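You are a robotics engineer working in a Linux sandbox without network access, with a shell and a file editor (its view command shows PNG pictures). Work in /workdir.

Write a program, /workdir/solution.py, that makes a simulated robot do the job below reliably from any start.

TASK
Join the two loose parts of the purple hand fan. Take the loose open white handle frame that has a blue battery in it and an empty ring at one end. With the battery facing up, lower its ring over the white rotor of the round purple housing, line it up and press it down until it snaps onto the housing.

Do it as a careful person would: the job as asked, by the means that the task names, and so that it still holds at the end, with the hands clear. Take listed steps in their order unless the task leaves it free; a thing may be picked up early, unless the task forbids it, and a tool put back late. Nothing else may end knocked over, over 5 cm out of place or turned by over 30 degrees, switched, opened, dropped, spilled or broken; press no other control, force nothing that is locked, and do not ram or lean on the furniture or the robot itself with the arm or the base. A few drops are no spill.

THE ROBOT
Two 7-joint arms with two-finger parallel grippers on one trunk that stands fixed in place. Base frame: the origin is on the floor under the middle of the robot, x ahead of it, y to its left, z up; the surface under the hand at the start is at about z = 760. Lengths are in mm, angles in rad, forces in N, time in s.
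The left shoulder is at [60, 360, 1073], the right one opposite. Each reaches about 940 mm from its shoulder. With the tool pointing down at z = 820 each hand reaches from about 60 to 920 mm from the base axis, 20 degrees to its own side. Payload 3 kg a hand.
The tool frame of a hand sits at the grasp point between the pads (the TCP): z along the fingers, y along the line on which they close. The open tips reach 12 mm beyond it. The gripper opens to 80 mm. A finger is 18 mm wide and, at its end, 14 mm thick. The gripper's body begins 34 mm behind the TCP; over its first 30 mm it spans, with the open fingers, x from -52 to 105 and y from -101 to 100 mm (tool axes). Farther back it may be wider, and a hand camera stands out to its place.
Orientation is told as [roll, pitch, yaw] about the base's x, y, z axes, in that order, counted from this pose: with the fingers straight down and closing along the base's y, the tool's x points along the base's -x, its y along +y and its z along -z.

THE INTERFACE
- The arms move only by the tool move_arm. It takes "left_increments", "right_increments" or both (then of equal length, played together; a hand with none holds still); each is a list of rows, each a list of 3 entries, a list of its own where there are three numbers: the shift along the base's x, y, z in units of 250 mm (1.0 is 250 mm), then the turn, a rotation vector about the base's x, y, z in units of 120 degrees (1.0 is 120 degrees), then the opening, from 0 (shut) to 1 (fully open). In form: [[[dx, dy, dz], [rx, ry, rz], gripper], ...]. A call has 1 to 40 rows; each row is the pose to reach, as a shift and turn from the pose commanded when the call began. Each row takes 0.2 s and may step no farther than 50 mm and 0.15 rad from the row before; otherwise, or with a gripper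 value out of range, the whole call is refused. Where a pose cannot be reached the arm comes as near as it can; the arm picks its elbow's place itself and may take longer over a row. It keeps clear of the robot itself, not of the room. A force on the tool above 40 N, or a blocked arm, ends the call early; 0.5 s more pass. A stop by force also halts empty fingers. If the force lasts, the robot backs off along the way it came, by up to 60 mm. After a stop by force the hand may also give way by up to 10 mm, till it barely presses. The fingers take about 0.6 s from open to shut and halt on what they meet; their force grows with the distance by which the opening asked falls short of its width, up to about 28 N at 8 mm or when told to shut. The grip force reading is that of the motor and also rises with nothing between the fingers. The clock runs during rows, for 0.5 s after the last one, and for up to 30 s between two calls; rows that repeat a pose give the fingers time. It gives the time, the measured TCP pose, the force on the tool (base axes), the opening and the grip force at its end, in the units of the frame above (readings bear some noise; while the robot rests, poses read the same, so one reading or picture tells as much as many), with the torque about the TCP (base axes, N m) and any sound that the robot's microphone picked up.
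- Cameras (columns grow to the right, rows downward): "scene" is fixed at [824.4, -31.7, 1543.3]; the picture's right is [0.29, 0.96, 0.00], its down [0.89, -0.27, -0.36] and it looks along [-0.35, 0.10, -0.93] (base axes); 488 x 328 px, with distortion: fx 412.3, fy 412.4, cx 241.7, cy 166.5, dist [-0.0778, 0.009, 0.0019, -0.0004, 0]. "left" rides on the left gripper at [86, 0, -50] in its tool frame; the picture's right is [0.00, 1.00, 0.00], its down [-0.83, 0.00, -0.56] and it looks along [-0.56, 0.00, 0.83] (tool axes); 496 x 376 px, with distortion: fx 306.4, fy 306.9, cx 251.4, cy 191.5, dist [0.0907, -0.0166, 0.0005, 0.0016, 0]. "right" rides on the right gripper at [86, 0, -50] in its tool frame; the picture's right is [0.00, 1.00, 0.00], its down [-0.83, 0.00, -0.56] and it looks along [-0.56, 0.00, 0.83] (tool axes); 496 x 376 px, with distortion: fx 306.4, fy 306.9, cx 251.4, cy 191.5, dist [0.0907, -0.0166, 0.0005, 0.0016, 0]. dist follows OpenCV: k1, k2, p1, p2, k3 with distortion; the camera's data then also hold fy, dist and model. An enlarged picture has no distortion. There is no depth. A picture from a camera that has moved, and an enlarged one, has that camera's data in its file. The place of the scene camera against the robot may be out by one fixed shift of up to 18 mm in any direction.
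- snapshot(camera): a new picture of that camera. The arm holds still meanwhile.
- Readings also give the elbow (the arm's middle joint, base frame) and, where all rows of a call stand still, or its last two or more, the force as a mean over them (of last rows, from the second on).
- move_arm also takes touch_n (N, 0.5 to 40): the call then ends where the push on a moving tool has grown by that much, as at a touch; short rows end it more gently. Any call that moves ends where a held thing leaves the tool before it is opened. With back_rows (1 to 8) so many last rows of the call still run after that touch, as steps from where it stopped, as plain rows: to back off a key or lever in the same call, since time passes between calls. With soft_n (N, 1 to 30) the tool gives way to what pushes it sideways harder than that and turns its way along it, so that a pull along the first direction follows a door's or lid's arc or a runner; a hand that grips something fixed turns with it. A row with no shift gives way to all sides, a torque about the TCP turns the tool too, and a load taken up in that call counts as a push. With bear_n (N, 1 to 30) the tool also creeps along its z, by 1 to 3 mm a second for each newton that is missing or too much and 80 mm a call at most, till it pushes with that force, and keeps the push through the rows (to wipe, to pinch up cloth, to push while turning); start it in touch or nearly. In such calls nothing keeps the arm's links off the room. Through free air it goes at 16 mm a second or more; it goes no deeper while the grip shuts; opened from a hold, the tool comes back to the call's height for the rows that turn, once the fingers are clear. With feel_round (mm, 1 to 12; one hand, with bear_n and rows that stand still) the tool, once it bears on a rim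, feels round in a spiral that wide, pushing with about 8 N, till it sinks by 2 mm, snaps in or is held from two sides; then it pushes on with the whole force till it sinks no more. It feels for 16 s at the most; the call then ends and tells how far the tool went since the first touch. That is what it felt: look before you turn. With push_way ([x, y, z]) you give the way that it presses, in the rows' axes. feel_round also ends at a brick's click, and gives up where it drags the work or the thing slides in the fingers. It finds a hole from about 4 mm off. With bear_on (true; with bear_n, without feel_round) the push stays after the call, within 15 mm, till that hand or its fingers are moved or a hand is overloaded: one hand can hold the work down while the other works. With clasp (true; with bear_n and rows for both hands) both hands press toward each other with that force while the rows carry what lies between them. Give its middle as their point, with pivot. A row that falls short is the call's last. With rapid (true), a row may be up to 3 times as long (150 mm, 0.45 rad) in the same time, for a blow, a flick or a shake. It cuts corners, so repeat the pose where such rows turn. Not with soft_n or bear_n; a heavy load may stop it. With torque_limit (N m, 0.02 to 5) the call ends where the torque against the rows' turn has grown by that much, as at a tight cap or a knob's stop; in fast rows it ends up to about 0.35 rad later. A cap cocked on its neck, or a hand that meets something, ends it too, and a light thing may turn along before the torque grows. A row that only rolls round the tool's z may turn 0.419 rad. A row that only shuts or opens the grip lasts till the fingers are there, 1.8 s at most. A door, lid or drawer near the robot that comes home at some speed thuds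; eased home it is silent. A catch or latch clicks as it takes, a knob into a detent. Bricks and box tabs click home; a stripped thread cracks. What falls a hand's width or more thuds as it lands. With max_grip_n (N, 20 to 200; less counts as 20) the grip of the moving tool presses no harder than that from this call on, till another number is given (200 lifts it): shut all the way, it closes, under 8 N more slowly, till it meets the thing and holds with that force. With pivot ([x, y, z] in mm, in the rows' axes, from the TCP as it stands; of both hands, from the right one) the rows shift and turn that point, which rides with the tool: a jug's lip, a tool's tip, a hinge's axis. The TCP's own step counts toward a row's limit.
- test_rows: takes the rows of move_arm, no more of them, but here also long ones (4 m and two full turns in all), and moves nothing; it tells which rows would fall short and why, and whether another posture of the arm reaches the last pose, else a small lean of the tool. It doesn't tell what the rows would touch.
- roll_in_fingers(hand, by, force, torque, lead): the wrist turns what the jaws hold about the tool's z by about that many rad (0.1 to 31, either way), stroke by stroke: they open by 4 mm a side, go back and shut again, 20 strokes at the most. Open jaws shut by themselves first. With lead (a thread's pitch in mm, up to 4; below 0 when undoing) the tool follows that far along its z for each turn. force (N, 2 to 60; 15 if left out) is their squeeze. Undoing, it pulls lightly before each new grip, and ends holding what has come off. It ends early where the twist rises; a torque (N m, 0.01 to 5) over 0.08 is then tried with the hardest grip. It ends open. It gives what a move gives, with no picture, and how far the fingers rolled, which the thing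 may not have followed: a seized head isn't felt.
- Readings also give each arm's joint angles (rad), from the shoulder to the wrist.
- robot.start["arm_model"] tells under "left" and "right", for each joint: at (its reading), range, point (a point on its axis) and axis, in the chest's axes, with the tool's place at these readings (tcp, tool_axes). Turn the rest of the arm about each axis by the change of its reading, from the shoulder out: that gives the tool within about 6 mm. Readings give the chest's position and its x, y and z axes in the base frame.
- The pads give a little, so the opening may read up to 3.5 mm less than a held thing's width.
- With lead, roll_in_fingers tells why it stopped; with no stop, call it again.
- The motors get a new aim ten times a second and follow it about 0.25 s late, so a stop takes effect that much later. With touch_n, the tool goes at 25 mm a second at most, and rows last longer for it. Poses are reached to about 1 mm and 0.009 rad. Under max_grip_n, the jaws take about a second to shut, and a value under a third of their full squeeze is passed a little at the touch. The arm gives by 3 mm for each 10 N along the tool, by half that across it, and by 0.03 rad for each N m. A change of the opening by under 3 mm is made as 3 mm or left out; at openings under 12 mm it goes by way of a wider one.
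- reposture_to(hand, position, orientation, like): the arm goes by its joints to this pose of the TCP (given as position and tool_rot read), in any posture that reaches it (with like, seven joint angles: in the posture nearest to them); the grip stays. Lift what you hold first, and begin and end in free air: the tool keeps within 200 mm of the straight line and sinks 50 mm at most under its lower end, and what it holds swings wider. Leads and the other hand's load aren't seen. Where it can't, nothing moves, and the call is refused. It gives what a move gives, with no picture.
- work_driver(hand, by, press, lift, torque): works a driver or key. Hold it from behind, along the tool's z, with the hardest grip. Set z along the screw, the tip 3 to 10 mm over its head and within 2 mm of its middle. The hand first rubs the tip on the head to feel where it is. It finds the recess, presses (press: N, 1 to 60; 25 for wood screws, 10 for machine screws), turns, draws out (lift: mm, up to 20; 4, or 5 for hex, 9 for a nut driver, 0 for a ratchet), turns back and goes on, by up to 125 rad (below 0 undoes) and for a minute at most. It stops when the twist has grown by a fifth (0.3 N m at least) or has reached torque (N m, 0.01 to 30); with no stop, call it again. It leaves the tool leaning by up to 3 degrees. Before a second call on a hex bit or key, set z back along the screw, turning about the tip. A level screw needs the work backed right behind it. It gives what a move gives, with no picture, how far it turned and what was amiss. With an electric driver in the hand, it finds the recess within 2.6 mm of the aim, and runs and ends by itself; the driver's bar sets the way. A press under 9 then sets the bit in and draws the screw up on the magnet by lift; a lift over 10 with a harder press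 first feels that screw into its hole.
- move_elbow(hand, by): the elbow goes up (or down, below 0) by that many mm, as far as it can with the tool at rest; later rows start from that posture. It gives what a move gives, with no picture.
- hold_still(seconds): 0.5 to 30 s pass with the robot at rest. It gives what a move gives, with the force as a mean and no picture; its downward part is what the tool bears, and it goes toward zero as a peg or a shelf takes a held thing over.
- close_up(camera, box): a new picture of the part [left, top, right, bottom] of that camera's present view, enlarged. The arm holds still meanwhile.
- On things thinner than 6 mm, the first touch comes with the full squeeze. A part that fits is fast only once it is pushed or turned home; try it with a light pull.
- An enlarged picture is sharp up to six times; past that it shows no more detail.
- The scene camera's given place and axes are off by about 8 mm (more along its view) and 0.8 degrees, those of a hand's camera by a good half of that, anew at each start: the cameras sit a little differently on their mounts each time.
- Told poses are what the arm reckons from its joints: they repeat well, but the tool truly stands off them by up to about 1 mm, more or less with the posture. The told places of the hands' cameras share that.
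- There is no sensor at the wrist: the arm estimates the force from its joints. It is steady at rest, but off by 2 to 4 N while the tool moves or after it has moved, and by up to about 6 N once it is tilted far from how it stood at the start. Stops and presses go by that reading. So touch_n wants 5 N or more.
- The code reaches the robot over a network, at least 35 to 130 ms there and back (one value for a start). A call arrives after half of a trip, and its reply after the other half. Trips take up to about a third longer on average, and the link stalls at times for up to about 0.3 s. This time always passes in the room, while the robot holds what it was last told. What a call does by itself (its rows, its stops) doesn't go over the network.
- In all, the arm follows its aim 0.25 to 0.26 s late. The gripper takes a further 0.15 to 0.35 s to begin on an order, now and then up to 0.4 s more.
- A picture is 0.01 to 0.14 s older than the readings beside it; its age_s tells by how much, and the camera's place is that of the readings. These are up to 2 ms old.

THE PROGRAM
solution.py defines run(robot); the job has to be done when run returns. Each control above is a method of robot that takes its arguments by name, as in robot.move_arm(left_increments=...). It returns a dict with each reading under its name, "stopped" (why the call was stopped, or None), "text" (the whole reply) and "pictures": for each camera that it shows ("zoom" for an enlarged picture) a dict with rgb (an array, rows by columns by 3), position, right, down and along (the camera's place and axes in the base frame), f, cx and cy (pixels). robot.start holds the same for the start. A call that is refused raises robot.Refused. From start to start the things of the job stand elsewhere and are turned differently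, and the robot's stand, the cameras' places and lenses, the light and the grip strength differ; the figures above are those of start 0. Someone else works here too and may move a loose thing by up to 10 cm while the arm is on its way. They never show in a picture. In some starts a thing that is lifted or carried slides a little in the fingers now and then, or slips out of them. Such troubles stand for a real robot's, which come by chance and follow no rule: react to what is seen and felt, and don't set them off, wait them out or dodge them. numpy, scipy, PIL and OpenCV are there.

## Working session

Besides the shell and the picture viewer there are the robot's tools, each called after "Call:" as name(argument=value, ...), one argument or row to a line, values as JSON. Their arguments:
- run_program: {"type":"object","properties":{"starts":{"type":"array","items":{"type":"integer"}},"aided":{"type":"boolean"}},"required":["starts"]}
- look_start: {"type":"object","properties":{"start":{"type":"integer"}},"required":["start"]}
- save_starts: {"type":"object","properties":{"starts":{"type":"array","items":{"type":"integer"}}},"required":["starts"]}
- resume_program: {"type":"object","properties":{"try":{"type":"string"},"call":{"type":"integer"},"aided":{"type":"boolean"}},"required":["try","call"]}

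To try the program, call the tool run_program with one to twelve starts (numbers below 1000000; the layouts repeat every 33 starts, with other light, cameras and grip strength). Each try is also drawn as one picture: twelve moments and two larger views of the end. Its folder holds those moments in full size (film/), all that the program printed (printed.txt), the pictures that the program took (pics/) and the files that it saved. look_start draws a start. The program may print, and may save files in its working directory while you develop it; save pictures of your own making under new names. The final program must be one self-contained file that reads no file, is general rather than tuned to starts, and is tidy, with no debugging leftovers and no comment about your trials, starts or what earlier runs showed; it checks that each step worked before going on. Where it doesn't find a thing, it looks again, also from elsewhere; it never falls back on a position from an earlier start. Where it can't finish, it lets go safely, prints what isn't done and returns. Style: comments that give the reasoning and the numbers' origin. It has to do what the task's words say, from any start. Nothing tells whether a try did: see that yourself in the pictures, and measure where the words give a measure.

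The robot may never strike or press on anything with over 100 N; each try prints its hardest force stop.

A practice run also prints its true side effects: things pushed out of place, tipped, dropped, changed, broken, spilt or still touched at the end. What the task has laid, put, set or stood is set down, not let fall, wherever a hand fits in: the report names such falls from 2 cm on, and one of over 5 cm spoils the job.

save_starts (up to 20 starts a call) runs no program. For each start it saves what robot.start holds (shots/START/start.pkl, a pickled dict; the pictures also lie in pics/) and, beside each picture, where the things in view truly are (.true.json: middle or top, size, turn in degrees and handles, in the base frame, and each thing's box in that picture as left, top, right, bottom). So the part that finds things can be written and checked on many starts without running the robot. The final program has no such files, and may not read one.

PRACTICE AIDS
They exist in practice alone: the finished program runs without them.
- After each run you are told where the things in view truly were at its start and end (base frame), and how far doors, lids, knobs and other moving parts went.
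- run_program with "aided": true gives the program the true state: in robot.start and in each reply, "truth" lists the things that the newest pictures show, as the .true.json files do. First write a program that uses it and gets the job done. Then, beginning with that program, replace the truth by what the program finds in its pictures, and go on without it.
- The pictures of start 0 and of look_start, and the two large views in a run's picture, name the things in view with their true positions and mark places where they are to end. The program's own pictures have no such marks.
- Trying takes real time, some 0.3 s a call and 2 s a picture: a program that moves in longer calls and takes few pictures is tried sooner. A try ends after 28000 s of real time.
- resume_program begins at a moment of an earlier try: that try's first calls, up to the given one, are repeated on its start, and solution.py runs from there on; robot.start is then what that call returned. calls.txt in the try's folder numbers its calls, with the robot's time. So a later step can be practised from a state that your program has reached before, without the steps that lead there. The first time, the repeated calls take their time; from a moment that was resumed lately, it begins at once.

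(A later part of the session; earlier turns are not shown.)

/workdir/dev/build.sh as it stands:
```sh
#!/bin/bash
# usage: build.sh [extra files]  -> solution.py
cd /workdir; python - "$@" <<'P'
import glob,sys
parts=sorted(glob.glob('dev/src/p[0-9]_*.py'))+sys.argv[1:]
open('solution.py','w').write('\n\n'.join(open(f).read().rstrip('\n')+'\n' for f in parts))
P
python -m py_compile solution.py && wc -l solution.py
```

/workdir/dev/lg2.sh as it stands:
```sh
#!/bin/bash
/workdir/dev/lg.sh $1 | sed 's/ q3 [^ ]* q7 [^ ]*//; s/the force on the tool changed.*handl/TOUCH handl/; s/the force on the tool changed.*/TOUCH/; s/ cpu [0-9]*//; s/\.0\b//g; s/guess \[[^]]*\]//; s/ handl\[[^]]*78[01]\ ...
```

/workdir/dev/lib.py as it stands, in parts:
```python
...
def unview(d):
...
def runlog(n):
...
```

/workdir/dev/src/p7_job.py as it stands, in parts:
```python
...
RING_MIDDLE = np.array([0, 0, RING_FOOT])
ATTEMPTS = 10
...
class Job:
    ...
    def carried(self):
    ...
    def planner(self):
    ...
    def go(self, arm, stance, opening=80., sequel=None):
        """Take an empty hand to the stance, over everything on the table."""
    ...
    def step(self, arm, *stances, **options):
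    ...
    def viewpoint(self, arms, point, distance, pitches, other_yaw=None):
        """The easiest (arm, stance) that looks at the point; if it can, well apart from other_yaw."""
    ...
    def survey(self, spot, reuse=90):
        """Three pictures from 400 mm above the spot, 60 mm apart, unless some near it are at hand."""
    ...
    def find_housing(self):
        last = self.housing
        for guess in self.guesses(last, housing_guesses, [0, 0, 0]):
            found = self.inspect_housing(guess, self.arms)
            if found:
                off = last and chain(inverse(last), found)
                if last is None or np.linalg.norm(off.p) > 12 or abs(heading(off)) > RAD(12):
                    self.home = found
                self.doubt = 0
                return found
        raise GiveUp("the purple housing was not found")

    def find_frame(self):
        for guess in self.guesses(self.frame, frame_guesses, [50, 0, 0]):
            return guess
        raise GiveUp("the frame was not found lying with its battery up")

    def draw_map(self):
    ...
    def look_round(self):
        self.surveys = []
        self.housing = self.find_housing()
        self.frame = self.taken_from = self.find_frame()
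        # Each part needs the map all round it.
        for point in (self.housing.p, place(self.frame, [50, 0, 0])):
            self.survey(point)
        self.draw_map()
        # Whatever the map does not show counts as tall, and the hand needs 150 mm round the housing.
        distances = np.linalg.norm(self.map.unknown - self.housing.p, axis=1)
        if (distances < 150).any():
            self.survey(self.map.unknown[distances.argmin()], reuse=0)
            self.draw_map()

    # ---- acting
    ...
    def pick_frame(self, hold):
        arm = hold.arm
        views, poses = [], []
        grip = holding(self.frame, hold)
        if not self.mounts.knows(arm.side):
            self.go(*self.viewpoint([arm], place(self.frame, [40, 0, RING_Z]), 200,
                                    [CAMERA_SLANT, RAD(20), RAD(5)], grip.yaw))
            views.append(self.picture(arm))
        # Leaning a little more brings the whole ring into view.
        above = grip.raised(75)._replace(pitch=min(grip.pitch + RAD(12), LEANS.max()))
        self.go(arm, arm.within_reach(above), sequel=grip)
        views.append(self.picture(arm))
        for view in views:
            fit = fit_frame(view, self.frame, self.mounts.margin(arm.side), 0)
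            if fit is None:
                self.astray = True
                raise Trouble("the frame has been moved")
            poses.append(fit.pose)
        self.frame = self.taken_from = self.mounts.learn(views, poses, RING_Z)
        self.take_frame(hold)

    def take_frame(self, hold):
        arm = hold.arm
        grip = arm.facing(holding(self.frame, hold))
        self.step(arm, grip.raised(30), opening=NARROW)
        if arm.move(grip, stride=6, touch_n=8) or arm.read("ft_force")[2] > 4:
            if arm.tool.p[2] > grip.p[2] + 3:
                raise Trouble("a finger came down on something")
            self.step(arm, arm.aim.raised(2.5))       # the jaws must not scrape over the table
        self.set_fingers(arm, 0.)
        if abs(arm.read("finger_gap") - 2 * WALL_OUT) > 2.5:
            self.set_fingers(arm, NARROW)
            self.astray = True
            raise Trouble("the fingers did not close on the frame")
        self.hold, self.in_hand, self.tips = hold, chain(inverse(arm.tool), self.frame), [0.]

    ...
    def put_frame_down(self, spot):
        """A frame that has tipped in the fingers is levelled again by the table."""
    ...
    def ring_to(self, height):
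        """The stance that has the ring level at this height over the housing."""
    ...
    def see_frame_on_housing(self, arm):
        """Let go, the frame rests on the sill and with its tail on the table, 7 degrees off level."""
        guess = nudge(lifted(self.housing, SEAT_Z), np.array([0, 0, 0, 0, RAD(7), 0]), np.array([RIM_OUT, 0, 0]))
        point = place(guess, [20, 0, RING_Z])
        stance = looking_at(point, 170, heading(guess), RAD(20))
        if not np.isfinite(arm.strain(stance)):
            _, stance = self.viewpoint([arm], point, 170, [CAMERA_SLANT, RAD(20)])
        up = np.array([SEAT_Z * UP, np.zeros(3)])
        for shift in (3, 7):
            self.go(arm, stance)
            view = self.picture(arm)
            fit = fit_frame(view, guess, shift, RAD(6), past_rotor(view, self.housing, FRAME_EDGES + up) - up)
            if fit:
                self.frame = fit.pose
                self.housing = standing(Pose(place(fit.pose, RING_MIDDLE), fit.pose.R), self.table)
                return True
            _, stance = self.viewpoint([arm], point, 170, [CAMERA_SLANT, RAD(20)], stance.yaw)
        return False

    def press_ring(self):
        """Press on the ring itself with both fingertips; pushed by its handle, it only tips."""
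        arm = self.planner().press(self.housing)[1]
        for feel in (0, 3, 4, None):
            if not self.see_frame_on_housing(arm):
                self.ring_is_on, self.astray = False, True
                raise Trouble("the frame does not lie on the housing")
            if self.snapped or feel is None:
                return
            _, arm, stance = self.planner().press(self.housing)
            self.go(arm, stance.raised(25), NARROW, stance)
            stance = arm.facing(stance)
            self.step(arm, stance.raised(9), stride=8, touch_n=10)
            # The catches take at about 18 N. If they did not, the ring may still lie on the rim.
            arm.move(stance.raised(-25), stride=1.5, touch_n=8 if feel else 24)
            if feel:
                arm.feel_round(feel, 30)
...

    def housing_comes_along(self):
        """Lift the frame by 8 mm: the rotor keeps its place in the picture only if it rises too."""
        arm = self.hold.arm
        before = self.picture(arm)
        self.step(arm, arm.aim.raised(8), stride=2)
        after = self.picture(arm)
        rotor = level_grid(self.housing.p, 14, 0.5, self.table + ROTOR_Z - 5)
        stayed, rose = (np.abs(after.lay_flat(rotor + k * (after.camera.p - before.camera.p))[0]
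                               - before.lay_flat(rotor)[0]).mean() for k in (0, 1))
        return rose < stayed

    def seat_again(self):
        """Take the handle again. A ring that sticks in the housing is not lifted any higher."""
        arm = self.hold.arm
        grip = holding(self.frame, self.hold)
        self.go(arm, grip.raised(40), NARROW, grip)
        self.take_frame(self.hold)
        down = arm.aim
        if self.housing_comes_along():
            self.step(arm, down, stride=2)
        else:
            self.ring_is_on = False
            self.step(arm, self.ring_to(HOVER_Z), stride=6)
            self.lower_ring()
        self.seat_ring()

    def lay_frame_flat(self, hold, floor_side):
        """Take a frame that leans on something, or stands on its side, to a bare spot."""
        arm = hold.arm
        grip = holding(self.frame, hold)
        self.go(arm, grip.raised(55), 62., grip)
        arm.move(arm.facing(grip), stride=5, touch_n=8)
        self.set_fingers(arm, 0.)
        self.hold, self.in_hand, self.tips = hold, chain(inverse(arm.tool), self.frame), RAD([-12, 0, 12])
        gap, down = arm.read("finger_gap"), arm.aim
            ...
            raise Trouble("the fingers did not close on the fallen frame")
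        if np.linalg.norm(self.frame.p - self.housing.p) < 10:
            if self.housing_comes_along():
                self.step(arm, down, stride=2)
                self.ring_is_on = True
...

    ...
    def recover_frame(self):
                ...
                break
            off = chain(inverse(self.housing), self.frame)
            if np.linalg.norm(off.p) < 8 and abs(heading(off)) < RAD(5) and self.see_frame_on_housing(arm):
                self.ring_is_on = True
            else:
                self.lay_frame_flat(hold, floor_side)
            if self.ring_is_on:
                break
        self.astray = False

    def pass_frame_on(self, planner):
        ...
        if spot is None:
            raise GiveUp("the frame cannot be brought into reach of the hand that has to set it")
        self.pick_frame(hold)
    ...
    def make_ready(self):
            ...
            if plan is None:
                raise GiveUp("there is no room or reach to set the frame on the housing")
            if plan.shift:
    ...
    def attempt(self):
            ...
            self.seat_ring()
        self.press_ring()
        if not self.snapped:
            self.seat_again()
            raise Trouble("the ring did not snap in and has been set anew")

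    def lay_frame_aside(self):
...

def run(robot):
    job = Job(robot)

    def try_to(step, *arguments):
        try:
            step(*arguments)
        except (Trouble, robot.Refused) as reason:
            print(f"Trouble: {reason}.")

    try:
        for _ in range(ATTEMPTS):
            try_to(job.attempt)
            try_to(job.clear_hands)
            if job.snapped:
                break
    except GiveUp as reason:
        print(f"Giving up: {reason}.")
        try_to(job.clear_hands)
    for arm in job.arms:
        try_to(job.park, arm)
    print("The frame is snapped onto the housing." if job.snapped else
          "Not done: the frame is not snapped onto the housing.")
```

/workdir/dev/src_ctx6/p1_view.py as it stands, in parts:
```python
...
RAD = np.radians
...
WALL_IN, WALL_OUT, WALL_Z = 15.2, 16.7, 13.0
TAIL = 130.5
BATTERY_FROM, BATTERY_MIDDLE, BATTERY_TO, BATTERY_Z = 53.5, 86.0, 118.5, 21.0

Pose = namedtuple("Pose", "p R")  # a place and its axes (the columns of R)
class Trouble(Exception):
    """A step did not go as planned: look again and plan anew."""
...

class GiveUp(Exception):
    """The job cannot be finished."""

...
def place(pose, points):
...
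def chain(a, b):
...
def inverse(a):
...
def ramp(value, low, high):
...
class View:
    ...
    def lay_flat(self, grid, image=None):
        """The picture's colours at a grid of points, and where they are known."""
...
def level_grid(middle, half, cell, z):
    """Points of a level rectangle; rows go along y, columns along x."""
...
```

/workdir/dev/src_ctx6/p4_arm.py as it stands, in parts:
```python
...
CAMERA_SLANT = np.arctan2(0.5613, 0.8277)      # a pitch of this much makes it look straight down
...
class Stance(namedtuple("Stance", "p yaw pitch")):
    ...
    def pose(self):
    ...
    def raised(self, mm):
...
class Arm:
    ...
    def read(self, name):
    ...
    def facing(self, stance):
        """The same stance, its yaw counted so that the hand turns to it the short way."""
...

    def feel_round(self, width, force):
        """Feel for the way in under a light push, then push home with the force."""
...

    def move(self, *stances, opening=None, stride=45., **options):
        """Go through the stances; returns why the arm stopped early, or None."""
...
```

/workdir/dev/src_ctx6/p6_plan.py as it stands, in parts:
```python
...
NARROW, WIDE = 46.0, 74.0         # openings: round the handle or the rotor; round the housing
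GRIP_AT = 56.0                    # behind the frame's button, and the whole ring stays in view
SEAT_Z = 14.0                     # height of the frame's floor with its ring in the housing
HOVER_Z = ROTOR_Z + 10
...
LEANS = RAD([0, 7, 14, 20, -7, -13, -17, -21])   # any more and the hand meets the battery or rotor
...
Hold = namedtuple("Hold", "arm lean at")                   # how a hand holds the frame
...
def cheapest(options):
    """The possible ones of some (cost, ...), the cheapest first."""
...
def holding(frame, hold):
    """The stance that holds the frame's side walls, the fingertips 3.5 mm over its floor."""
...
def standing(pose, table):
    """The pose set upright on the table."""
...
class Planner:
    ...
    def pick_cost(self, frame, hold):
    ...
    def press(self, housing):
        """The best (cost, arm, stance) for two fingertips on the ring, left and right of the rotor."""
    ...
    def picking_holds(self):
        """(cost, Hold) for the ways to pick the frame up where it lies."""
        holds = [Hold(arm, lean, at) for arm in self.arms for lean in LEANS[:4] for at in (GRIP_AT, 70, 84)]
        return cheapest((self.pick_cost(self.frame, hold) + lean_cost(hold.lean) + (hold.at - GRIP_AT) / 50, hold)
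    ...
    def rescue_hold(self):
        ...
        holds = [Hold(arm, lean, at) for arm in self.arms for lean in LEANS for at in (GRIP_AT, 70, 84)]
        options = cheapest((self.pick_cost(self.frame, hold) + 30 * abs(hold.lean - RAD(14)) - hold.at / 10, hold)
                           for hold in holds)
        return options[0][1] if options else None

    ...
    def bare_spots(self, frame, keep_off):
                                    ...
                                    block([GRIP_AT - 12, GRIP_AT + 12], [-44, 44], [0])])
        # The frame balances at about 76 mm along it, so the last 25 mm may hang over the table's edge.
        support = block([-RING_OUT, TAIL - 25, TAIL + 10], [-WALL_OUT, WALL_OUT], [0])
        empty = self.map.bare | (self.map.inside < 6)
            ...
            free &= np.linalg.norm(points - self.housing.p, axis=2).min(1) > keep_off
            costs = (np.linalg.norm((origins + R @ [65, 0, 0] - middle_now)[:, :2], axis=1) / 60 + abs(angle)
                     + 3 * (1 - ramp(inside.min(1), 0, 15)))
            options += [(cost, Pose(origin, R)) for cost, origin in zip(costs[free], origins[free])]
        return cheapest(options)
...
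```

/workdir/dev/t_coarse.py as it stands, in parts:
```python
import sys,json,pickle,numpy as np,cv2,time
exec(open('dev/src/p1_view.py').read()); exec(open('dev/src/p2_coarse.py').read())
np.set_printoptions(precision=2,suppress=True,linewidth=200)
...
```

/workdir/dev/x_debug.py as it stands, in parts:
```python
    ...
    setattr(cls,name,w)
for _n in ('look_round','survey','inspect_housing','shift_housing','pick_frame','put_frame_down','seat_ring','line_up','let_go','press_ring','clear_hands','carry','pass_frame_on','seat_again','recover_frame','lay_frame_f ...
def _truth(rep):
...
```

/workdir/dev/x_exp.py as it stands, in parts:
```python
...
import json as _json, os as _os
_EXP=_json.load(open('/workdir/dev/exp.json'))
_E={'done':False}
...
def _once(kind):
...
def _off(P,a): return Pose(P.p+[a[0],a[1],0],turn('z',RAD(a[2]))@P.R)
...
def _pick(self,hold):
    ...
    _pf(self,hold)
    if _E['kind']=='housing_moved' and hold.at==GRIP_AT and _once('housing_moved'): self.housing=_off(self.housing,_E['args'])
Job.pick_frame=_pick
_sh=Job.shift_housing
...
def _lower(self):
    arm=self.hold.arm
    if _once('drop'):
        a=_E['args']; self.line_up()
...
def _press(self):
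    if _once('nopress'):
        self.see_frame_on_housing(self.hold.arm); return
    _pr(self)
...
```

```bash
cd /workdir && ls; ls tries 2>/dev/null | tail -15; cat dev/lg.sh; cat dev/summ.py; cat dev/lib.py
```

```text
__pycache__
dev
pics
runs
shots
solution.py
start0
#!/bin/bash
# lg.sh RUNDIR  -> compact log
sed 's/array//g; s/np\.//g; s/  */ /g; s/motor\[[^ ]* [^ ]* [^ ]*//; s/ F \[[^]]*\]//; s/ err \[[^]]*\]//; s/; the commanded pose is now the measured one//' /workdir/runs/$1/log.txt
import sys,glob,re,os
a,b=int(sys.argv[1]),int(sys.argv[2])
for d in sorted(glob.glob('/workdir/runs/*_start*')):
    n=int(os.path.basename(d).split('_')[0])
    if not a<=n<=b or not os.path.exists(d+'/log.txt'): continue
    T=open(d+'/log.txt').read().split('\n')
    steps=''.join({'look_round':'|L','survey':'','inspect_housing':'i','shift_housing':'SHIFT','pick_frame':'p','put_frame_down':'d','seat_ring':'S','line_up':'u','let_go':'g','press_ring':'P','clear_hands':'c','pass_frame_on':'RELAY','seat_again':'AGAIN','recover_frame':'|R','lay_frame_flat':'FLAT','see_frame_on_housing':'v'}.get(l.split(' ')[0],'') for l in T)
    plans=[re.sub(r'np\.|array|_| +(?=[ \]])','',l.strip()[5:]) for l in T if 'PLAN' in l]
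    sh={}
    for l in T:
        m=re.match(r'\s+(fit_\w+) .*-> (None|.*, ([0-9.]+), (\d+)\))',l)
        if m: sh.setdefault(m[1][4:],[]).append(float(m[3]) if m[3] else -1)
    print(os.path.basename(d),steps,plans[0] if plans else '',{k:min(v) for k,v in sh.items()},T[-2])
    for l in T:
        if 'out of reach' in l and 'move' in l: print('     OOR',l[:80])
import json,glob,os,sys,numpy as np,cv2
for f in sorted(glob.glob('/workdir/dev/src/p[1-6]_*.py')): exec(open(f).read())
np.set_printoptions(precision=2,suppress=True,linewidth=200)
def load(path):
    c=json.load(open(path+'.json')); c['rgb']=cv2.imread(path+'.png')[...,::-1].copy()
    for k in ('position','right','down','along','dist'):
        if k in c: c[k]=np.array(c[k],float)
    return c
MOUNT_R=np.array([[0,1,0],[-.8277,0,-.5613],[-.5613,0,.8277]]).T
def tool_of(v):
    R=v.told.R@MOUNT_R.T; return Pose(v.told.p-R@[86,0,-50],R)
def draw(v,pose,edges,S=2,col=(0,0,255),im=None):
    if im is None:
        im=cv2.resize((v.rgb[...,::-1]*(0.4+0.6*v.clear[...,None])).astype('u1'),None,fx=S,fy=S,interpolation=cv2.INTER_CUBIC)
    for p in v.project(place(pose,edges[:,0])): cv2.circle(im,tuple(np.round((p+.5)*S-.5).astype(int).tolist()),1 if S>1 else 0,col,-1)
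    return im
def mont(ims,cols,out='/workdir/dev/m.png'):
    ims=[cv2.resize(i,ims[0].shape[1::-1]) for i in ims]; ims+=[ims[0]*0]*(-len(ims)%cols); cv2.imwrite(out,np.vstack([np.hstack(ims[i:i+cols]) for i in range(0,len(ims),cols)]))
def show(P): return np.r_[P.p,np.degrees(Rotation.from_matrix(P.R).as_euler('xyz'))]
import pickle
def unview(d):
    v=View.__new__(View); v.__dict__.update(d); v.rgb=d['rgb'].astype('f4'); v.clear=d['clear'].astype('f4'); v.told=Pose(*d['told']); v.camera=Pose(*d['camera']); return v
def runlog(n):
    return pickle.load(open(glob.glob(('/workdir/runs/%03d_*/log.pkl'%n if isinstance(n,int) else '/workdir/runs/%03d_start%s/log.pkl'%(int(n.split('.')[0]),n.split('.')[1])))[0],'rb'))
from collections import namedtuple
Survey = namedtuple("Survey", "middle views parts")
class FakeRobot:
    def __init__(s,n): s.start=pickle.load(open('/workdir/shots/%d/start.pkl'%n,'rb'))
def unplan(e):
    _,sv,table,h,f,home=e
    return [[unview(x) for x in vs] for vs in sv],table,Pose(*h),f and Pose(*f),Pose(*home)
def mapim(M,sv,h,f,S=2,box=(450,1050,-600,600)):
    rgb=np.zeros(M.grid.shape,'f4')
    for s in sv:
        a,k=s[0].lay_flat(M.grid); rgb[k]=a[k]
    hm=cv2.applyColorMap(np.clip(M.heights*3.5,0,255).astype('u1'),cv2.COLORMAP_JET)
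    hm[(M.heights<7)]=60; hm[(M.heights<7)&M.bare]=(0,110,0); hm[(M.inside==0)&(M.heights<7)]=0
    ph=M.parts(h,f)>0; hm[ph&~ndimage.binary_erosion(ph)]=255
    r0,c0=M.cells(np.array([box[0],box[2],0.])); r1,c1=M.cells(np.array([box[1],box[3],0.]))
    cr=lambda a: cv2.resize(np.ascontiguousarray(a[r0:r1,c0:c1].transpose(1,0,2)),None,fx=S,fy=S,interpolation=cv2.INTER_NEAREST)
    return np.vstack([cr(rgb[...,::-1].astype('u1')),cr(hm)])
```

```bash
cd /workdir && ls runs | tail -14; ls runs/030_start32 runs/030_start32/film | head -40; dev/lg2.sh 030_start32 150 | tail -60; cat runs/030_start32/printed.txt
```

```text
029_start76
029_start77
030_start10
030_start11
030_start12
030_start20
030_start23
030_start27
030_start29
030_start32
030_start5
030_start7
030_start8
030_start9
runs/030_start32:
calls.txt
film
film.png
log.pkl
log.txt
pics
printed.txt
solution.py

runs/030_start32/film:
00_0s.png
01_10s.png
02_20s.png
03_34s.png
04_46s.png
05_62s.png
06_67s.png
07_86s.png
08_97s.png
09_108s.png
10_117s.png
11_123s.png
look_round t None
inspect_housing t 10.4
 move l 8 [539.11 280. 861.36] [-0. 34.14] gap 80  handl[501, 520, 771]/-90/0 handl[702, 491, 781]/-70/7
 fit_housing  -> (([ 495.54, 281.16, 763.16, 0. , 0.01, -107.17]), 1, 196)
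 move l 17 [498.2 271.77 872.4 ] [-75. 10.] gap 80  handl[501, 520, 771]/-90/0 handl[702, 491, 781]/-70/7
 fit_housing  -> (([ 494.8 , 280.59, 763.42, -0.06, -0.01, -107.42]), 0.95, 194)
 learn [ 494.15 280.5 760.13 0. 0. -107.3 ] L [-0.62 -1.32 2.95 0.03 -0.01 0. ] R [-0. -0. -0. -0. 0. 0.] table 760.13
 PLAN (6.4, 'left', -13, True, None) room 0
pick_frame t 26.2
 move l 20 [496.02 518.28 903.53] [-155. -0.33] gap 80  handl[501, 520, 771]/-90/0 handl[702, 491, 781]/-70/7
 move l 6 [496. 520. 852.35] [-180. -1.] gap 80  handl[501, 520, 771]/-90/0 handl[702, 491, 781]/-70/7
 fit_frame  -> (([ 552.32, 521.61, 760.63, -0. , -0.02, -179.91]), 0.91, 222)
 learn [ 552.23 521.61 760.17 0. 0. -179.91] L [-0.62 -1.47 3.08 -0.02 -0.01 0. ] R [-0. -0. -0. 0. 0. -0.] table 760.17
 move l 3 [496.23 521.53 807.39] [-179.91 -13. ] gap 46.1  handl[501, 520, 771]/-90/0 handl[702, 491, 781]/-70/7
 move l 6 [496.23 521.53 777.39] [-179.91 -13. ] gap 46.1  handl[501, 520, 771]/-90/0 handl[702, 491, 781]/-70/7
 move l 5 [496.23 521.53 777.39] [-179.91 -13. ] gap 33.1  handl[501, 521, 771]/-89/0 handl[702, 491, 781]/-70/7
carry t 41.7
 move l 20 [479.07 257.71 829.41] [-114.95 -13. ] gap 0 stopped in row 7 (left hand): the held thing left the tool  handl[503, 450, 770]/-88/0 handl[7
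clear_hands t 43.7
 move l 7 [492.4 453.8 870.17] [-162.88 -12.61] gap 0  handl[503, 450, 771]/-88/0 handl[702, 491, 781]/-70/7
recover_frame t 45.6
 battery (([ 553.98, 453.2 , 760.17, 0. , 0. , -177.51]), 1)
 move l 6 [511.18 449.46 921.54] [ 0. 34.14] gap 80  handl[503, 450, 771]/-88/0 handl[702, 491, 781]/-70/7
 battery (([ 554.03, 453.21, 760.17, 0. , 0. , -178.41]), 1)
 fit_frame  -> (([ 554.51, 452.94, 761.2 , 0.23, -0.21, -177.94]), 0.93, 266)
look_round t 56.8
inspect_housing t 64.8
 move l 8 [537.26 278.5 861.53] [ 0. 34.14] gap 80  handl[503, 450, 771]/-88/0 handl[702, 491, 781]/-70/7
 fit_housing  -> (([ 494.04, 280.39, 760.05, -0. , 0.01, -107.21]), 1, 196)
 move l 17 [496.35 270.27 872.57] [-75. 10.] gap 80  handl[503, 450, 771]/-88/0 handl[702, 491, 781]/-70/7
 fit_housing  -> (([ 493.84, 280.48, 759.8 , -0.05, -0. , -107.37]), 0.95, 194)
 learn [ 494. 280.58 760.17 0. 0. -107.29] L [-0.5 -1.49 2.98 -0.03 -0.01 0. ] R [-0. -0. 0. 0. -0. 0.] table 760.17
 PLAN (6.4, 'left', -13, True, None) room 0
pick_frame t 77
 move l 20 [498.1 450.82 890.2 ] [-163.2 -0.6] gap 80  handl[503, 450, 771]/-88/0 handl[702, 491, 781]/-70/7
 move l 4 [498.57 449.19 852.38] [-178. -1.] gap 80  handl[503, 450, 771]/-88/0 handl[702, 491, 781]/-70/7
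 fit_frame  -> (([ 554.74, 452.58, 760.55, -0. , -0.03, -178.22]), 0.89, 214)
 learn [ 554.68 452.57 760.19 0. 0. -178.22] L [-0.49 -1.58 3.02 -0.05 -0.01 0. ] R [ 0. -0. -0. 0. 0. 0.] table 760.19
 move l 3 [498.71 450.83 807.41] [-178.22 -13. ] gap 46.1  handl[503, 450, 771]/-88/0 handl[702, 491, 781]/-70/7
 move l 6 [498.71 450.83 777.41] [-178.22 -13. ] gap 46.1  handl[503, 450, 771]/-88/0 handl[702, 491, 781]/-70/7
 move l 5 [498.71 450.83 777.41] [-178.22 -13. ] gap 33.1  handl[503, 451, 771]/-88/0 handl[702, 491, 781]/-70/7
carry t 93
 move l 20 [477.63 227.17 832.38] [-107.29 -13. ] gap 0 stopped in row 12 (left hand): the held thing left the tool  handl[497, 354, 771]/-67/0 handl[
clear_hands t 95.8
 move l 4 [485.9 319.6 870.19] [-136.45 -12.78] gap 0  handl[497, 354, 771]/-67/0 handl[702, 491, 781]/-70/7
recover_frame t 97.2
 move l 20 [ 505.18 289.06 1063.41] [-19.34 29.27] gap 80  handl[497, 354, 771]/-67/0
 battery (([ 543.3 , 373.47, 760.19, 0. , 0. , -156.8 ]), -1)
look_round t 105.4
inspect_housing t 109.7
 move l 8 [535.64 267.42 861.55] [-15. 34.14] gap 80  handl[497, 354, 771]/-67/0 handl[702, 491, 781]/-70/7
 fit_housing  -> (([ 494.22, 280.46, 760.04, -0. , 0.01, -107.27]), 1, 196)
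 move l 17 [498.26 285.96 872.59] [60. 10.] gap 80  handl[497, 354, 771]/-67/0 handl[702, 491, 781]/-70/7
 fit_housing  -> (([ 494.09, 280.04, 760.43, 0.05, 0.03, -107.35]), 0.97, 184)
 learn [ 494.24 280.29 760.06 0. 0. -107.31] L [-0.55 -1.55 3.19 -0.06 -0.01 0. ] R [-0. 0. -0. 0. 0. -0.] table 760.06
 PLAN (15.5, 'left', 14, False, None) room 0
pass_frame_on t 116.7
 REST None
clear_hands t 116.7
end t 123.2
Trouble: the left arm was stopped: stopped in row 7 (left hand): the held thing left the tool; the commanded pose is now the measured one.
Trouble: the left arm was stopped: stopped in row 12 (left hand): the held thing left the tool; the commanded pose is now the measured one.
Giving up: the frame cannot be brought into reach of the hand that has to set it.
Not done: the frame is not snapped onto the housing.
```

View /workdir/runs/030_start32/film.png

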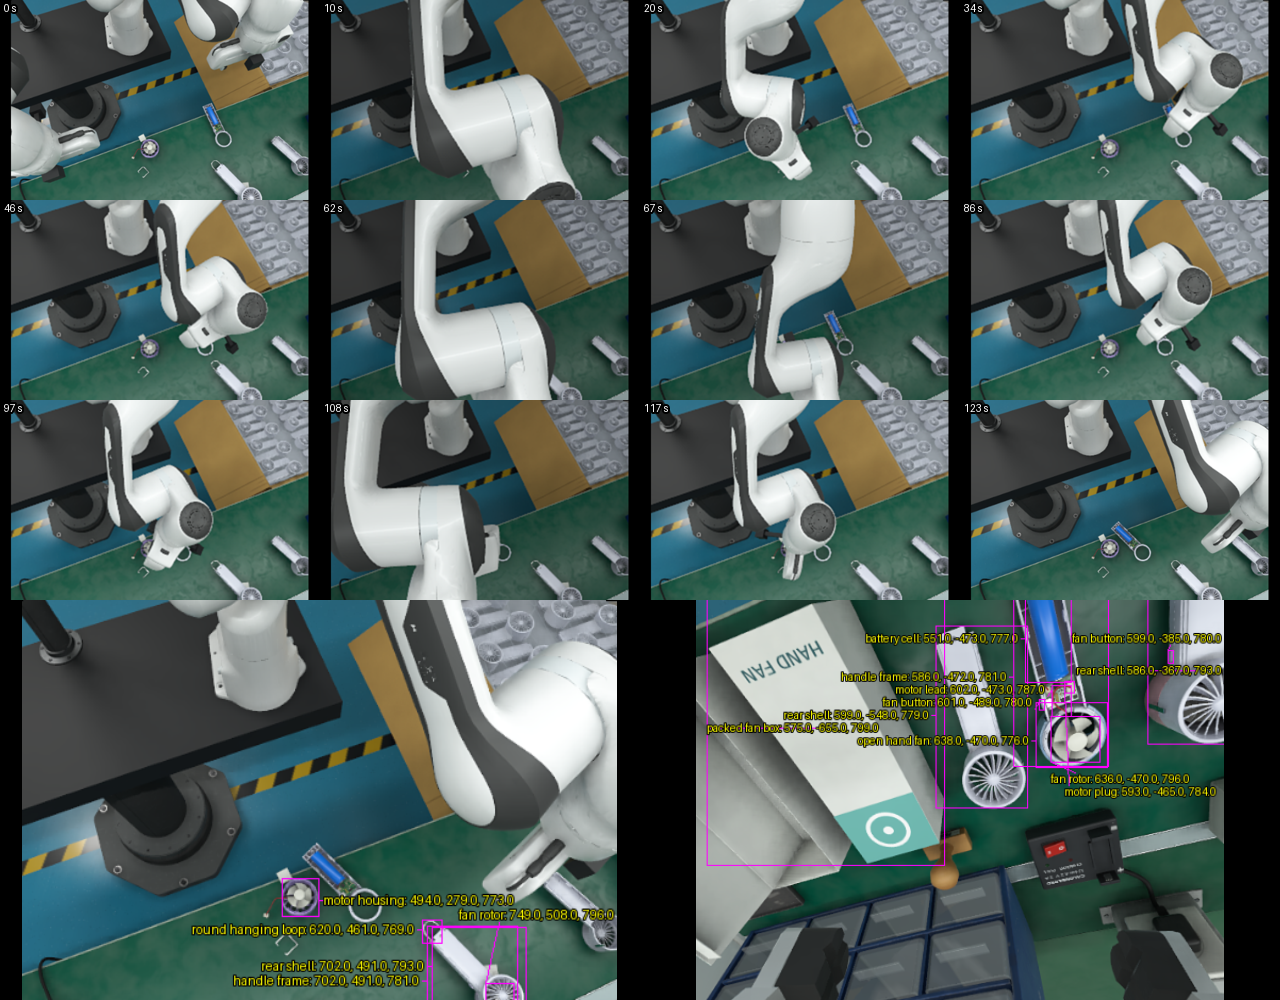

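```bash
cd /workdir && python dev/summ.py 30 30 | cut -c1-220; for s in 7 8 9; do echo == $s; dev/lg2.sh 030_start$s 135 | sed -n '/EXPERIMENT/,$p' | grep -v "^ move.*gap 80\|FEEL" | grep "ALONG\|fit_frame\|^[a-z]\|snap\|held" | head -48; done
```

```text
030_start10 |Lipc|R|Lipc|R|Lipuc|R|Lic (4.9, 'left', 7, True, None) room 0 {'housing': 0.86, 'frame': 0.85, 'held_frame': 0.84} end t 280.8 cpu 47
030_start11 |LiRELAYpdgpuSgvAGAINuSgcPvvc (12.0, 'right', 0, False, None) room 0 {'housing': 0.86, 'frame': 0.79, 'held_frame': 0.77} end t 173.4 cpu 34
030_start12 |Lic|LiRELAYpdc|R|Lic (30.5, 'right', 7, False, None) room 12 {'housing': 0.91, 'frame': 0.77} end t 227.2 cpu 33
030_start20 |Lipc|R|Lipc|R|LipuSgPvvc (1.5, 'left', -7, True, None) room 0 {'housing': 0.89, 'frame': 0.91, 'held_frame': 0.72} end t 219.1 cpu 40
030_start23 |Lipc|R|LipuSgPvvc (0.0, 'right', 0, True, None) room 0 {'housing': 0.87, 'frame': -1, 'held_frame': 0.72} end t 134.8 cpu 20
030_start27 |Lipc|R|Lipuc|RvPvvvvAGAINucdg|LipuSgPvvc (4.3, 'left', 14, True, None) room 0 {'housing': 0.84, 'frame': 0.59, 'held_frame': 0.92} end t 353.6 cpu 40
030_start29 |LiSHIFTic|LiSHIFTiipuSgPvvc (7.7, 'right', 0, True, ('left', ([-1.21, 9.65, 0.]), -20, 0)) room 72 {'housing': -1, 'frame': 0.91, 'held_frame': 0.85} end t 179.4 cpu 25
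030_start32 |Lipc|R|Lipc|R|LiRELAYc (6.4, 'left', -13, True, None) room 0 {'housing': 0.95, 'frame': 0.89} end t 123.2 cpu 23
030_start5 |LiRELAYpc|R|LiRELAYpdgpcdg|Lipc|R|LipuSgPvvc (12.0, 'right', 0, False, None) room 0 {'housing': 0.88, 'frame': -1, 'held_frame': 0.92} end t 328.8 cpu 118
030_start7 |LiRELAYpdgpugPvvvvAGAINcPvvvvAGAINcPvvc (13.5, 'right', 0, False, None) room 0 {'housing': 0.9, 'frame': 0.57, 'held_frame': 0.79} end t 393.3 cpu 30
030_start8 |LiRELAYpdc|R|Lipc|R|LipugPvvc (13.3, 'right', 0, False, None) room 0 {'housing': 0.89, 'frame': 0.82, 'held_frame': 0.96} end t 267.8 cpu 60
030_start9 |Lipc|R|LipugPvvvvAGAINSgcPvvvvAGAINuScgPvvc (0.0, 'right', 0, True, None) room 0 {'housing': 0.86, 'frame': 0.67, 'held_frame': -1} end t 313.4 cpu 27
== 7
let_go t 116.3
press_ring t 120
see_frame_on_housing t 120
 fit_frame  -> (([ 572.09, -198.61, 779.24, 0.41, 7.59, -131.67]), 0.94, 186)
see_frame_on_housing t 152.4
 fit_frame  -> (([ 573.53, -199.63, 776.92, 2.33, 6.29, -131.97]), 0.95, 186)
see_frame_on_housing t 183.3
 fit_frame  -> (([ 570.23, -204.03, 778.18, 0.15, 8.07, -135.13]), 0.63, 186)
see_frame_on_housing t 209.1
 fit_frame  -> (([ 567.08, -207.62, 778.26, -0.05, 10.67, -137.37]), 0.61, 186)
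seat_again t 213
clear_hands t 229.4
press_ring t 236.2
see_frame_on_housing t 236.2
 fit_frame  -> (([ 568.04, -206.5 , 777.98, 0.89, 12.42, -136.03]), 0.6, 186)
see_frame_on_housing t 259.7
 fit_frame  -> (([ 565.14, -209.44, 778.48, -0.48, 1.77, -134.25]), 0.64, 186)
see_frame_on_housing t 287.8
 fit_frame  -> (([ 566.02, -210.9 , 778.45, 0.37, 9.79, -134.68]), 0.61, 186)
see_frame_on_housing t 331.8
 fit_frame  -> (([ 568.41, -205.28, 774.22, 1.42, 12.9 , -131.83]), 0.61, 186)
seat_again t 335.7
clear_hands t 348.9
press_ring t 350.8
see_frame_on_housing t 350.8
 fit_frame  -> (([ 568. , -208.19, 775. , 0.19, 7.93, -132.87]), 0.57, 186)
see_frame_on_housing t 379.8
 fit_frame  -> (([ 569.78, -211.68, 775.18, 1.27, 2.61, -130.32]), 0.59, 186)
clear_hands t 386.8
end t 393.3
== 8
let_go t 244.3
press_ring t 248.1
see_frame_on_housing t 248.1
 fit_frame  -> (([ 843.12, -275.76, 780.28, 0.01, 7.39, 162.49]), 0.95, 186)
see_frame_on_housing t 258.5
 fit_frame  -> (([ 842.44, -275.21, 777.58, -0.32, 6.59, 160.39]), 0.98, 186)
clear_hands t 260.1
end t 267.8
== 9
let_go t 104.7
press_ring t 108.2
see_frame_on_housing t 108.2
 fit_frame  -> (([ 752.67, -225.12, 779.05, -2.67, 6.19, 93.76]), 0.68, 186)
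see_frame_on_housing t 118.7
 fit_frame  -> (([ 754.09, -224.74, 777.16, -6.04, 5.38, 91.83]), 0.67, 186)
see_frame_on_housing t 144.7
 fit_frame  -> (([ 754.66, -221.77, 777.86, -6.6 , 5.52, 91.54]), 0.68, 186)
see_frame_on_housing t 170.9
 fit_frame  -> (([ 753.4 , -213.98, 780.96, -0.59, 7.68, 87.29]), 0.97, 186)
seat_again t 172.5
 ALONG True
seat_ring t 182.7
 fit_held_frame  -> (([ 754.38, -214.53, 777.8 , -0.66, 2.92, 87.26]), 0.88, 176)
 fit_held_frame  -> (([ 752.83, -212.78, 778.34, -0.53, 4.72, 87.43]), 0.81, 166)
 fit_held_frame  -> (([ 753.34, -213.16, 778.13, -0.92, 4.57, 87.13]), 0.77, 140)
let_go t 194.1
clear_hands t 198.4
press_ring t 200
see_frame_on_housing t 200
 fit_frame  -> (([ 752.26, -213.81, 778.85, -5.77, 6.5 , 85.15]), 0.98, 186)
see_frame_on_housing t 210.4
 fit_frame  -> (([ 752.89, -212.96, 778.51, -6.29, 6.14, 83.96]), 0.98, 186)
see_frame_on_housing t 236.7
 fit_frame  -> (([ 753.44, -210.51, 778.61, -5.86, 6.64, 86.92]), 0.96, 186)
see_frame_on_housing t 262.8
 fit_frame  -> (([ 753.72, -207.33, 778.58, -6.45, 6.44, 85.2 ]), 0.97, 186)
seat_again t 264.6
 ALONG False
lower_ring t 275.1
line_up t 275.1
 fit_held_frame  -> (([ 753.62, -206.68, 813.56, -6.65, 0.61, 84.77]), 0.93, 176)
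 fit_held_frame  -> (([ 751.85, -208.77, 815.71, -6.76, -0.07, 87.39]), 0.93, 178)
seat_ring t 281.6
 fit_held_frame  -> (([ 751.71, -207.93, 778.49, -6.05, 3.1 , 86.97]), 0.86, 177)
 fit_held_frame  -> None
clear_hands t 288.5
let_go t 288.5
press_ring t 294.7
see_frame_on_housing t 294.7
 fit_frame  -> (([ 751.64, -210.26, 780.8 , 0.72, 7.47, 88.72]), 0.96, 186)
see_frame_on_housing t 306.8
 fit_frame  -> (([ 754.78, -209.71, 777.79, -0.45, 6.58, 86.63]), 0.98, 186)
clear_hands t 308.4
end t 313.4
```

```bash
cd /workdir && python - <<'P'
exec(open('dev/lib.py').read())
L=runlog('30.32')
e=[x for x in L if x[0]=='fit_frame' and x[4]][1]
v=unview(e[1]); P=Pose(*e[4][0])
g=level_grid((55,0),(90,45),0.16,13.)
a,k=v.lay_flat(place(P,g))
im=np.ascontiguousarray(a[...,::-1].astype('u1'))
for u in range(-30,141,10):
    x=int((u+35)/0.16); cv2.line(im,(x,0),(x,25),(0,255,255),1); cv2.putText(im,str(u),(x-10,40),0,0.4,(0,255,255))
cv2.imwrite('dev/m.png',im)
P
```

```text
(no output)
```

View /workdir/dev/m.png

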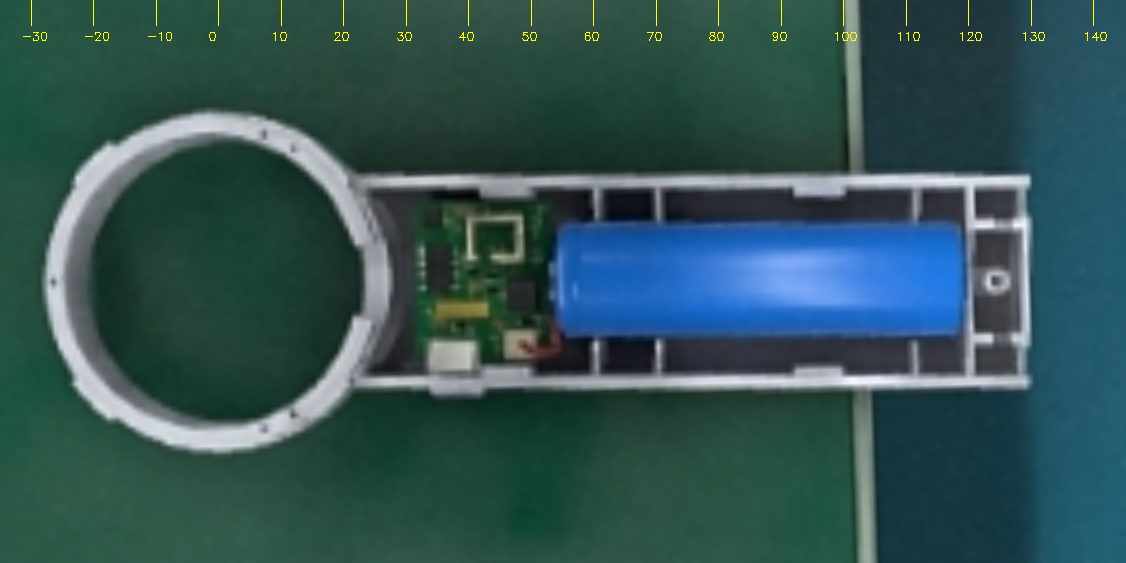

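```bash
cd /workdir && rm -rf dev/src_ctx7a && cp -r dev/src dev/src_ctx7a && python - <<'P'
import re
def sub(f,a,b,n=1):
    s=open(f).read(); assert s.count(a)>=1,(f,a); assert n!=1 or s.count(a)==1,(f,a,s.count(a)); open(f,'w').write(s.replace(a,b))
def cut(f,a,b,new=''):
    s=open(f).read(); i=s.index(a); j=s.index(b,i); open(f,'w').write(s[:i]+new+s[j:])
V,A,P,J='dev/src/p1_view.py','dev/src/p4_arm.py','dev/src/p6_plan.py','dev/src/p7_job.py'
sub(V,'''class GiveUp(Exception):
    """The job cannot be finished."""''','''class DeadEnd(Trouble):
    """What was seen leaves no way to finish the job."""''')
cut(A,'    def feel_round','    def move(')
sub(P,'''SEAT_Z = 14.0 ''','''GRIPS_AT = (GRIP_AT, 70, 84, 98, 112, 124)       # these will do just to lay it somewhere else
SEAT_Z = 14.0 ''')
sub(P,'for at in (GRIP_AT, 70, 84)]','for at in GRIPS_AT]',2)
sub(P,'''        options = cheapest((self.pick_cost(self.frame, hold) + 30 * abs(hold.lean - RAD(14)) - hold.at / 10, hold)
                           for hold in holds)
''','''        options = cheapest((self.pick_cost(self.frame, hold) + 30 * abs(hold.lean - RAD(14))
                            + abs(hold.at - BALANCE_AT) / 10, hold) for hold in holds)
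''')
sub(V,'TAIL = 130.5\n','TAIL, BALANCE_AT = 130.5, 78.0\n')
sub(P,'''        # The frame balances at about 76 mm along it, so the last 25 mm may hang over the table's edge.
''','''        # The frame balances well ahead of its last 25 mm, so these may hang over the table's edge.
''')
sub(P,'''            costs = (np.linalg.norm((origins + R @ [65, 0, 0] - middle_now)[:, :2], axis=1) / 60 + abs(angle)
                     + 3 * (1 - ramp(inside.min(1), 0, 15)))
''','''            ways = np.linspace(middle_now, origins + R @ [65, 0, 0], 10)[..., :2]
            # A way past the housing is lower and safer than one over it.
            over_housing = np.linalg.norm(ways - self.housing.p[:2], axis=2).min(0) < 75
            costs = (np.linalg.norm(ways[-1] - ways[0], axis=1) / 60 + abs(angle) + 3 * over_housing
                     + 3 * (1 - ramp(inside.min(1), 0, 15)))
''')
sub(J,'raise GiveUp("the purple','raise DeadEnd("the purple')
sub(J,'''        raise GiveUp("the frame was not found''','''        self.astray = self.frame is not None
        raise DeadEnd("the frame was not found''')
sub(J,'GiveUp("the frame cannot','DeadEnd("the frame cannot')
sub(J,'GiveUp("there is no','DeadEnd("there is no')
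sub(J,'''            self.survey(self.map.unknown[distances.argmin()], reuse=0)
            self.draw_map()
''','''            with suppress(OutOfSight):
                self.survey(self.map.unknown[distances.argmin()], reuse=0)
            self.draw_map()
''')
sub(J,'''        for point in (self.housing.p, place(self.frame, [50, 0, 0])):
            self.survey(point)
''','''        for point in (self.housing.p, place(self.frame, [50, 0, 0])):
            with suppress(OutOfSight):
                self.survey(point)
''')
sub(V,'from collections import namedtuple\n','from collections import namedtuple\nfrom contextlib import suppress\n')
sub(J,'''        # Leaning a little more brings the whole ring into view.
        above = grip.raised(75)._replace(pitch=min(grip.pitch + RAD(12), LEANS.max()))
''','''        # From here, and leaning a little more, the whole ring is in view.
        above = holding(self.frame, Hold(arm, min(hold.lean + RAD(12), LEANS.max()), GRIP_AT)).raised(75)
''')
sub(J,'''        self.step(arm, grip.raised(30), opening=NARROW)
        if arm.move(grip''','''        self.step(arm, grip.raised(70), opening=NARROW)
        self.step(arm, grip.raised(25))
        if arm.move(grip''')
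cut(J,'            if fit:\n                self.frame = fit.pose\n                self.housing = standing(Pose','    def housing_comes_along','''            if fit:
                self.frame = fit.pose
                self.housing = standing(Pose(place(fit.pose, RING_MIDDLE), fit.pose.R), self.table)
                return
            _, stance = self.viewpoint([arm], point, 170, [CAMERA_SLANT, RAD(20)], stance.yaw)
        raise Trouble("the frame is not seen on the housing")

    def press_ring(self):
        """Press on the ring itself with both fingertips; pushed by its handle, it only tips."""
        self.ring_is_on, self.astray = False, True      # unless it snaps in, it has to be set anew
        self.see_frame_on_housing(self.planner().press(self.housing)[1])
        _, arm, stance = self.planner().press(self.housing)
        self.go(arm, stance.raised(25), NARROW, stance)
        stance = arm.facing(stance)
        self.step(arm, stance.raised(9), stride=8, touch_n=10)
        arm.move(stance.raised(-25), stride=1.5, touch_n=24)      # the catches take at about 18 N
        self.step(arm, stance.raised(30), stride=8)
        if not self.snapped:
            raise Trouble("the ring did not snap in")
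        self.see_frame_on_housing(arm)

''')
sub(J,'''        stayed, rose = (np.abs(after.lay_flat(rotor + k * (after.camera.p - before.camera.p))[0]
                               - before.lay_flat(rotor)[0]).mean() for k in (0, 1))
        return rose < stayed
''','''        lift = after.camera.p - before.camera.p
        (was, stayed, rose), known = zip(before.lay_flat(rotor), after.lay_flat(rotor), after.lay_flat(rotor + lift))
        known = np.all(known, 0)
        return np.abs(rose - was)[known].sum() < np.abs(stayed - was)[known].sum()
''')
cut(J,'    def seat_again','    def lay_frame_flat')
sub(J,'''        if np.linalg.norm(self.frame.p - self.housing.p) < 10:
            if self.housing_comes_along():
''','''        if np.linalg.norm(self.frame.p - self.housing.p) < 12:
            if self.housing_comes_along():        # then the ring sticks in it and needs only the press
''')
cut(J,"            off = chain(inverse(self.housing), self.frame)\n            if np.linalg.norm(off.p) < 8","            if self.ring_is_on:\n                break","            self.lay_frame_flat(hold, floor_side)\n")
sub(J,'''        self.press_ring()
        if not self.snapped:
            self.seat_again()
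            raise Trouble("the ring did not snap in and has been set anew")
''','''        self.press_ring()
''')
s=open(J).read(); s=s[:s.index('def run(robot)')]+'''def run(robot):
    job = Job(robot)
    troubles = []

    def try_to(step, *arguments):
        try:
            step(*arguments)
        except (Trouble, robot.Refused) as trouble:
            print(f"Trouble: {trouble}.")
            troubles.append(trouble)

    for _ in range(ATTEMPTS):
        try_to(job.attempt)
        try_to(job.clear_hands)
        # One dead end may come from a poor look; a second one is believed.
        if job.snapped or sum(isinstance(trouble, DeadEnd) for trouble in troubles) > 1:
            break
    for arm in job.arms:
        try_to(job.park, arm)
    print("The frame is snapped onto the housing." if job.snapped else
          "Not done: the frame is not snapped onto the housing.")
'''
open(J,'w').write(s)
sub('dev/x_debug.py',"'seat_again',","")
P
grep -n "GiveUp\|seat_again\|feel_round" -r dev/src dev/*.py; sed -n '/def lay_frame_flat/,/def pass_frame_on/p' dev/src/p7_job.py
```

```text
dev/summ.py:7:    steps=''.join({'look_round':'|L','survey':'','inspect_housing':'i','shift_housing':'SHIFT','pick_frame':'p','put_frame_down':'d','seat_ring':'S','line_up':'u','let_go':'g','press_ring':'P','clear_hands':'c','pass_frame_on':'RELAY','seat_again':'AGAIN','recover_frame':'|R','lay_frame_flat':'FLAT','see_frame_on_housing':'v'}.get(l.split(' ')[0],'') for l in T)
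dev/x_debug.py:47:    if 'feel_round' in k: _log('  FEEL',self.reading['text'][:400])
dev/x_seat.py:30:    raise GiveUp('exp')
    def lay_frame_flat(self, hold, floor_side):
        """Take a frame that leans on something, or stands on its side, to a bare spot."""
        arm = hold.arm
        grip = holding(self.frame, hold)
        self.go(arm, grip.raised(55), 62., grip)
        arm.move(arm.facing(grip), stride=5, touch_n=8)
        self.set_fingers(arm, 0.)
        self.hold, self.in_hand, self.tips = hold, chain(inverse(arm.tool), self.frame), RAD([-12, 0, 12])
        gap, down = arm.read("finger_gap"), arm.aim
        if not BATTERY_Z - 6 < gap < 2 * WALL_OUT + 8:
            self.let_go()
            raise Trouble("the fingers did not close on the fallen frame")
        if np.linalg.norm(self.frame.p - self.housing.p) < 12:
            if self.housing_comes_along():        # then the ring sticks in it and needs only the press
                self.step(arm, down, stride=2)
                self.ring_is_on = True
                return self.let_go()
            self.step(arm, down.raised(ROTOR_Z), stride=4)
        spot, _ = self.planner().resting_place(self.frame, RIM_OUT + 25, [(0, hold)])
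        spot = spot or self.taken_from
        if gap > BATTERY_Z + 5:
            return self.put_frame_down(spot)
        # On its side it is pushed over by its upper wall, and falls 22 mm toward its floor.
        across = floor_side * spot.R[:, 1]
        self.put_frame_down(Pose(spot.p - 22 * across, spot.R))
        beside = arm.aim.raised(-11)
        self.step(arm, beside, beside._replace(p=beside.p + 46 * across), stride=4, touch_n=10)
        self.frame = spot

    def lies_flat(self, view):
        """Whether the frame lies flat where its battery was seen, its ring at either end."""
        for pose in (self.frame, nudge(self.frame, np.array([0, 0, 0, 0, 0, np.pi]), BATTERY_MIDDLE * way(0))):
            fit = fit_frame(view, pose, self.mounts.margin(view.side), RAD(9))
            if fit:
                self.frame = standing(fit.pose, self.table)
                return fit.pose.R[2, 2] > np.cos(RAD(4))
        return False

    def recover_frame(self):
        """See how a fallen frame lies, until it lies flat or with its ring in the housing."""
        for _ in range(4):
            survey = self.survey(place(self.frame, [BATTERY_MIDDLE, 0, 0]), reuse=0)
            sightings = (frame_by_battery(view, self.frame, 200, self.table) for view in survey.views)
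            self.frame, _ = next(filter(None, sightings), (self.frame, 0))
            hold = self.planner().rescue_hold()
            if hold is None:
                break
            arm = hold.arm
            self.go(*self.viewpoint([arm], place(self.frame, [BATTERY_MIDDLE, 0, BATTERY_Z]), 230, [CAMERA_SLANT]))
            view = self.picture(arm)
            sighting = frame_by_battery(view, self.frame, 70, self.table)
            if sighting is None:
                break
            self.frame, floor_side = sighting
            if self.lies_flat(view):
                break
            self.lay_frame_flat(hold, floor_side)
            if self.ring_is_on:
                break
        self.astray = False

    def pass_frame_on(self, planner):
```

```bash
cd /workdir && python - <<'P'
def sub(f,a,b,n=1):
    s=open(f).read(); assert s.count(a)>=1,(f,a); assert n!=1 or s.count(a)==1,(f,a,s.count(a)); open(f,'w').write(s.replace(a,b))
def cut(f,a,b,new=''):
    s=open(f).read(); i=s.index(a); j=s.index(b,i); open(f,'w').write(s[:i]+new+s[j:])
J='dev/src/p7_job.py'; X='dev/x_exp.py'
sub(J,"return fit.pose.R[2, 2] > np.cos(RAD(4))","return fit.pose.R[2, 2] > np.cos(RAD(4)) and fit.pose.p[2] < self.table + SEAT_Z / 2")
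sub(X,"""    if _E['kind']=='housing_moved' and hold.at==GRIP_AT and _once('housing_moved'): self.housing=_off(self.housing,_E['args'])
""","")
sub(X,"""    if _once('drop'):""","""    if _once('housing_moved'):
        self.housing=_off(self.housing,_E['args']); self.step(arm,self.ring_to(HOVER_Z),stride=15)
    if _once('beside'):
        a=_E['args']; c=self.carried()
        self.put_frame_down(standing(Pose(self.housing.p-c.R@[a[0],a[1],0],c.R),self.table)); self.astray=True
        raise Trouble('laid beside on purpose')
    if _once('drop'):""")
sub(X,"""        self.see_frame_on_housing(self.hold.arm); return""","""        self.see_frame_on_housing(self.hold.arm); self.ring_is_on,self.astray=False,True; raise Trouble('no press on purpose')""")
import json
json.dump({"20":["housing_moved",40,60,20],"23":["beside",82,60],"27":["drop",0,0,0],"32":["beside",75,-54],"56":["drop",-40,0,0],
"7":["misseat",2.5,0,0],"9":["misseat",0,0,8],"11":["nopress"],"53":["side",45,45],"42":["side",35,40],"60":["side",-50,48],"43":["housing_moved",-15,10,25]},open('dev/exp.json','w'))
P
dev/build.sh dev/x_debug.py dev/x_exp.py
```

```text
1766 solution.py
```

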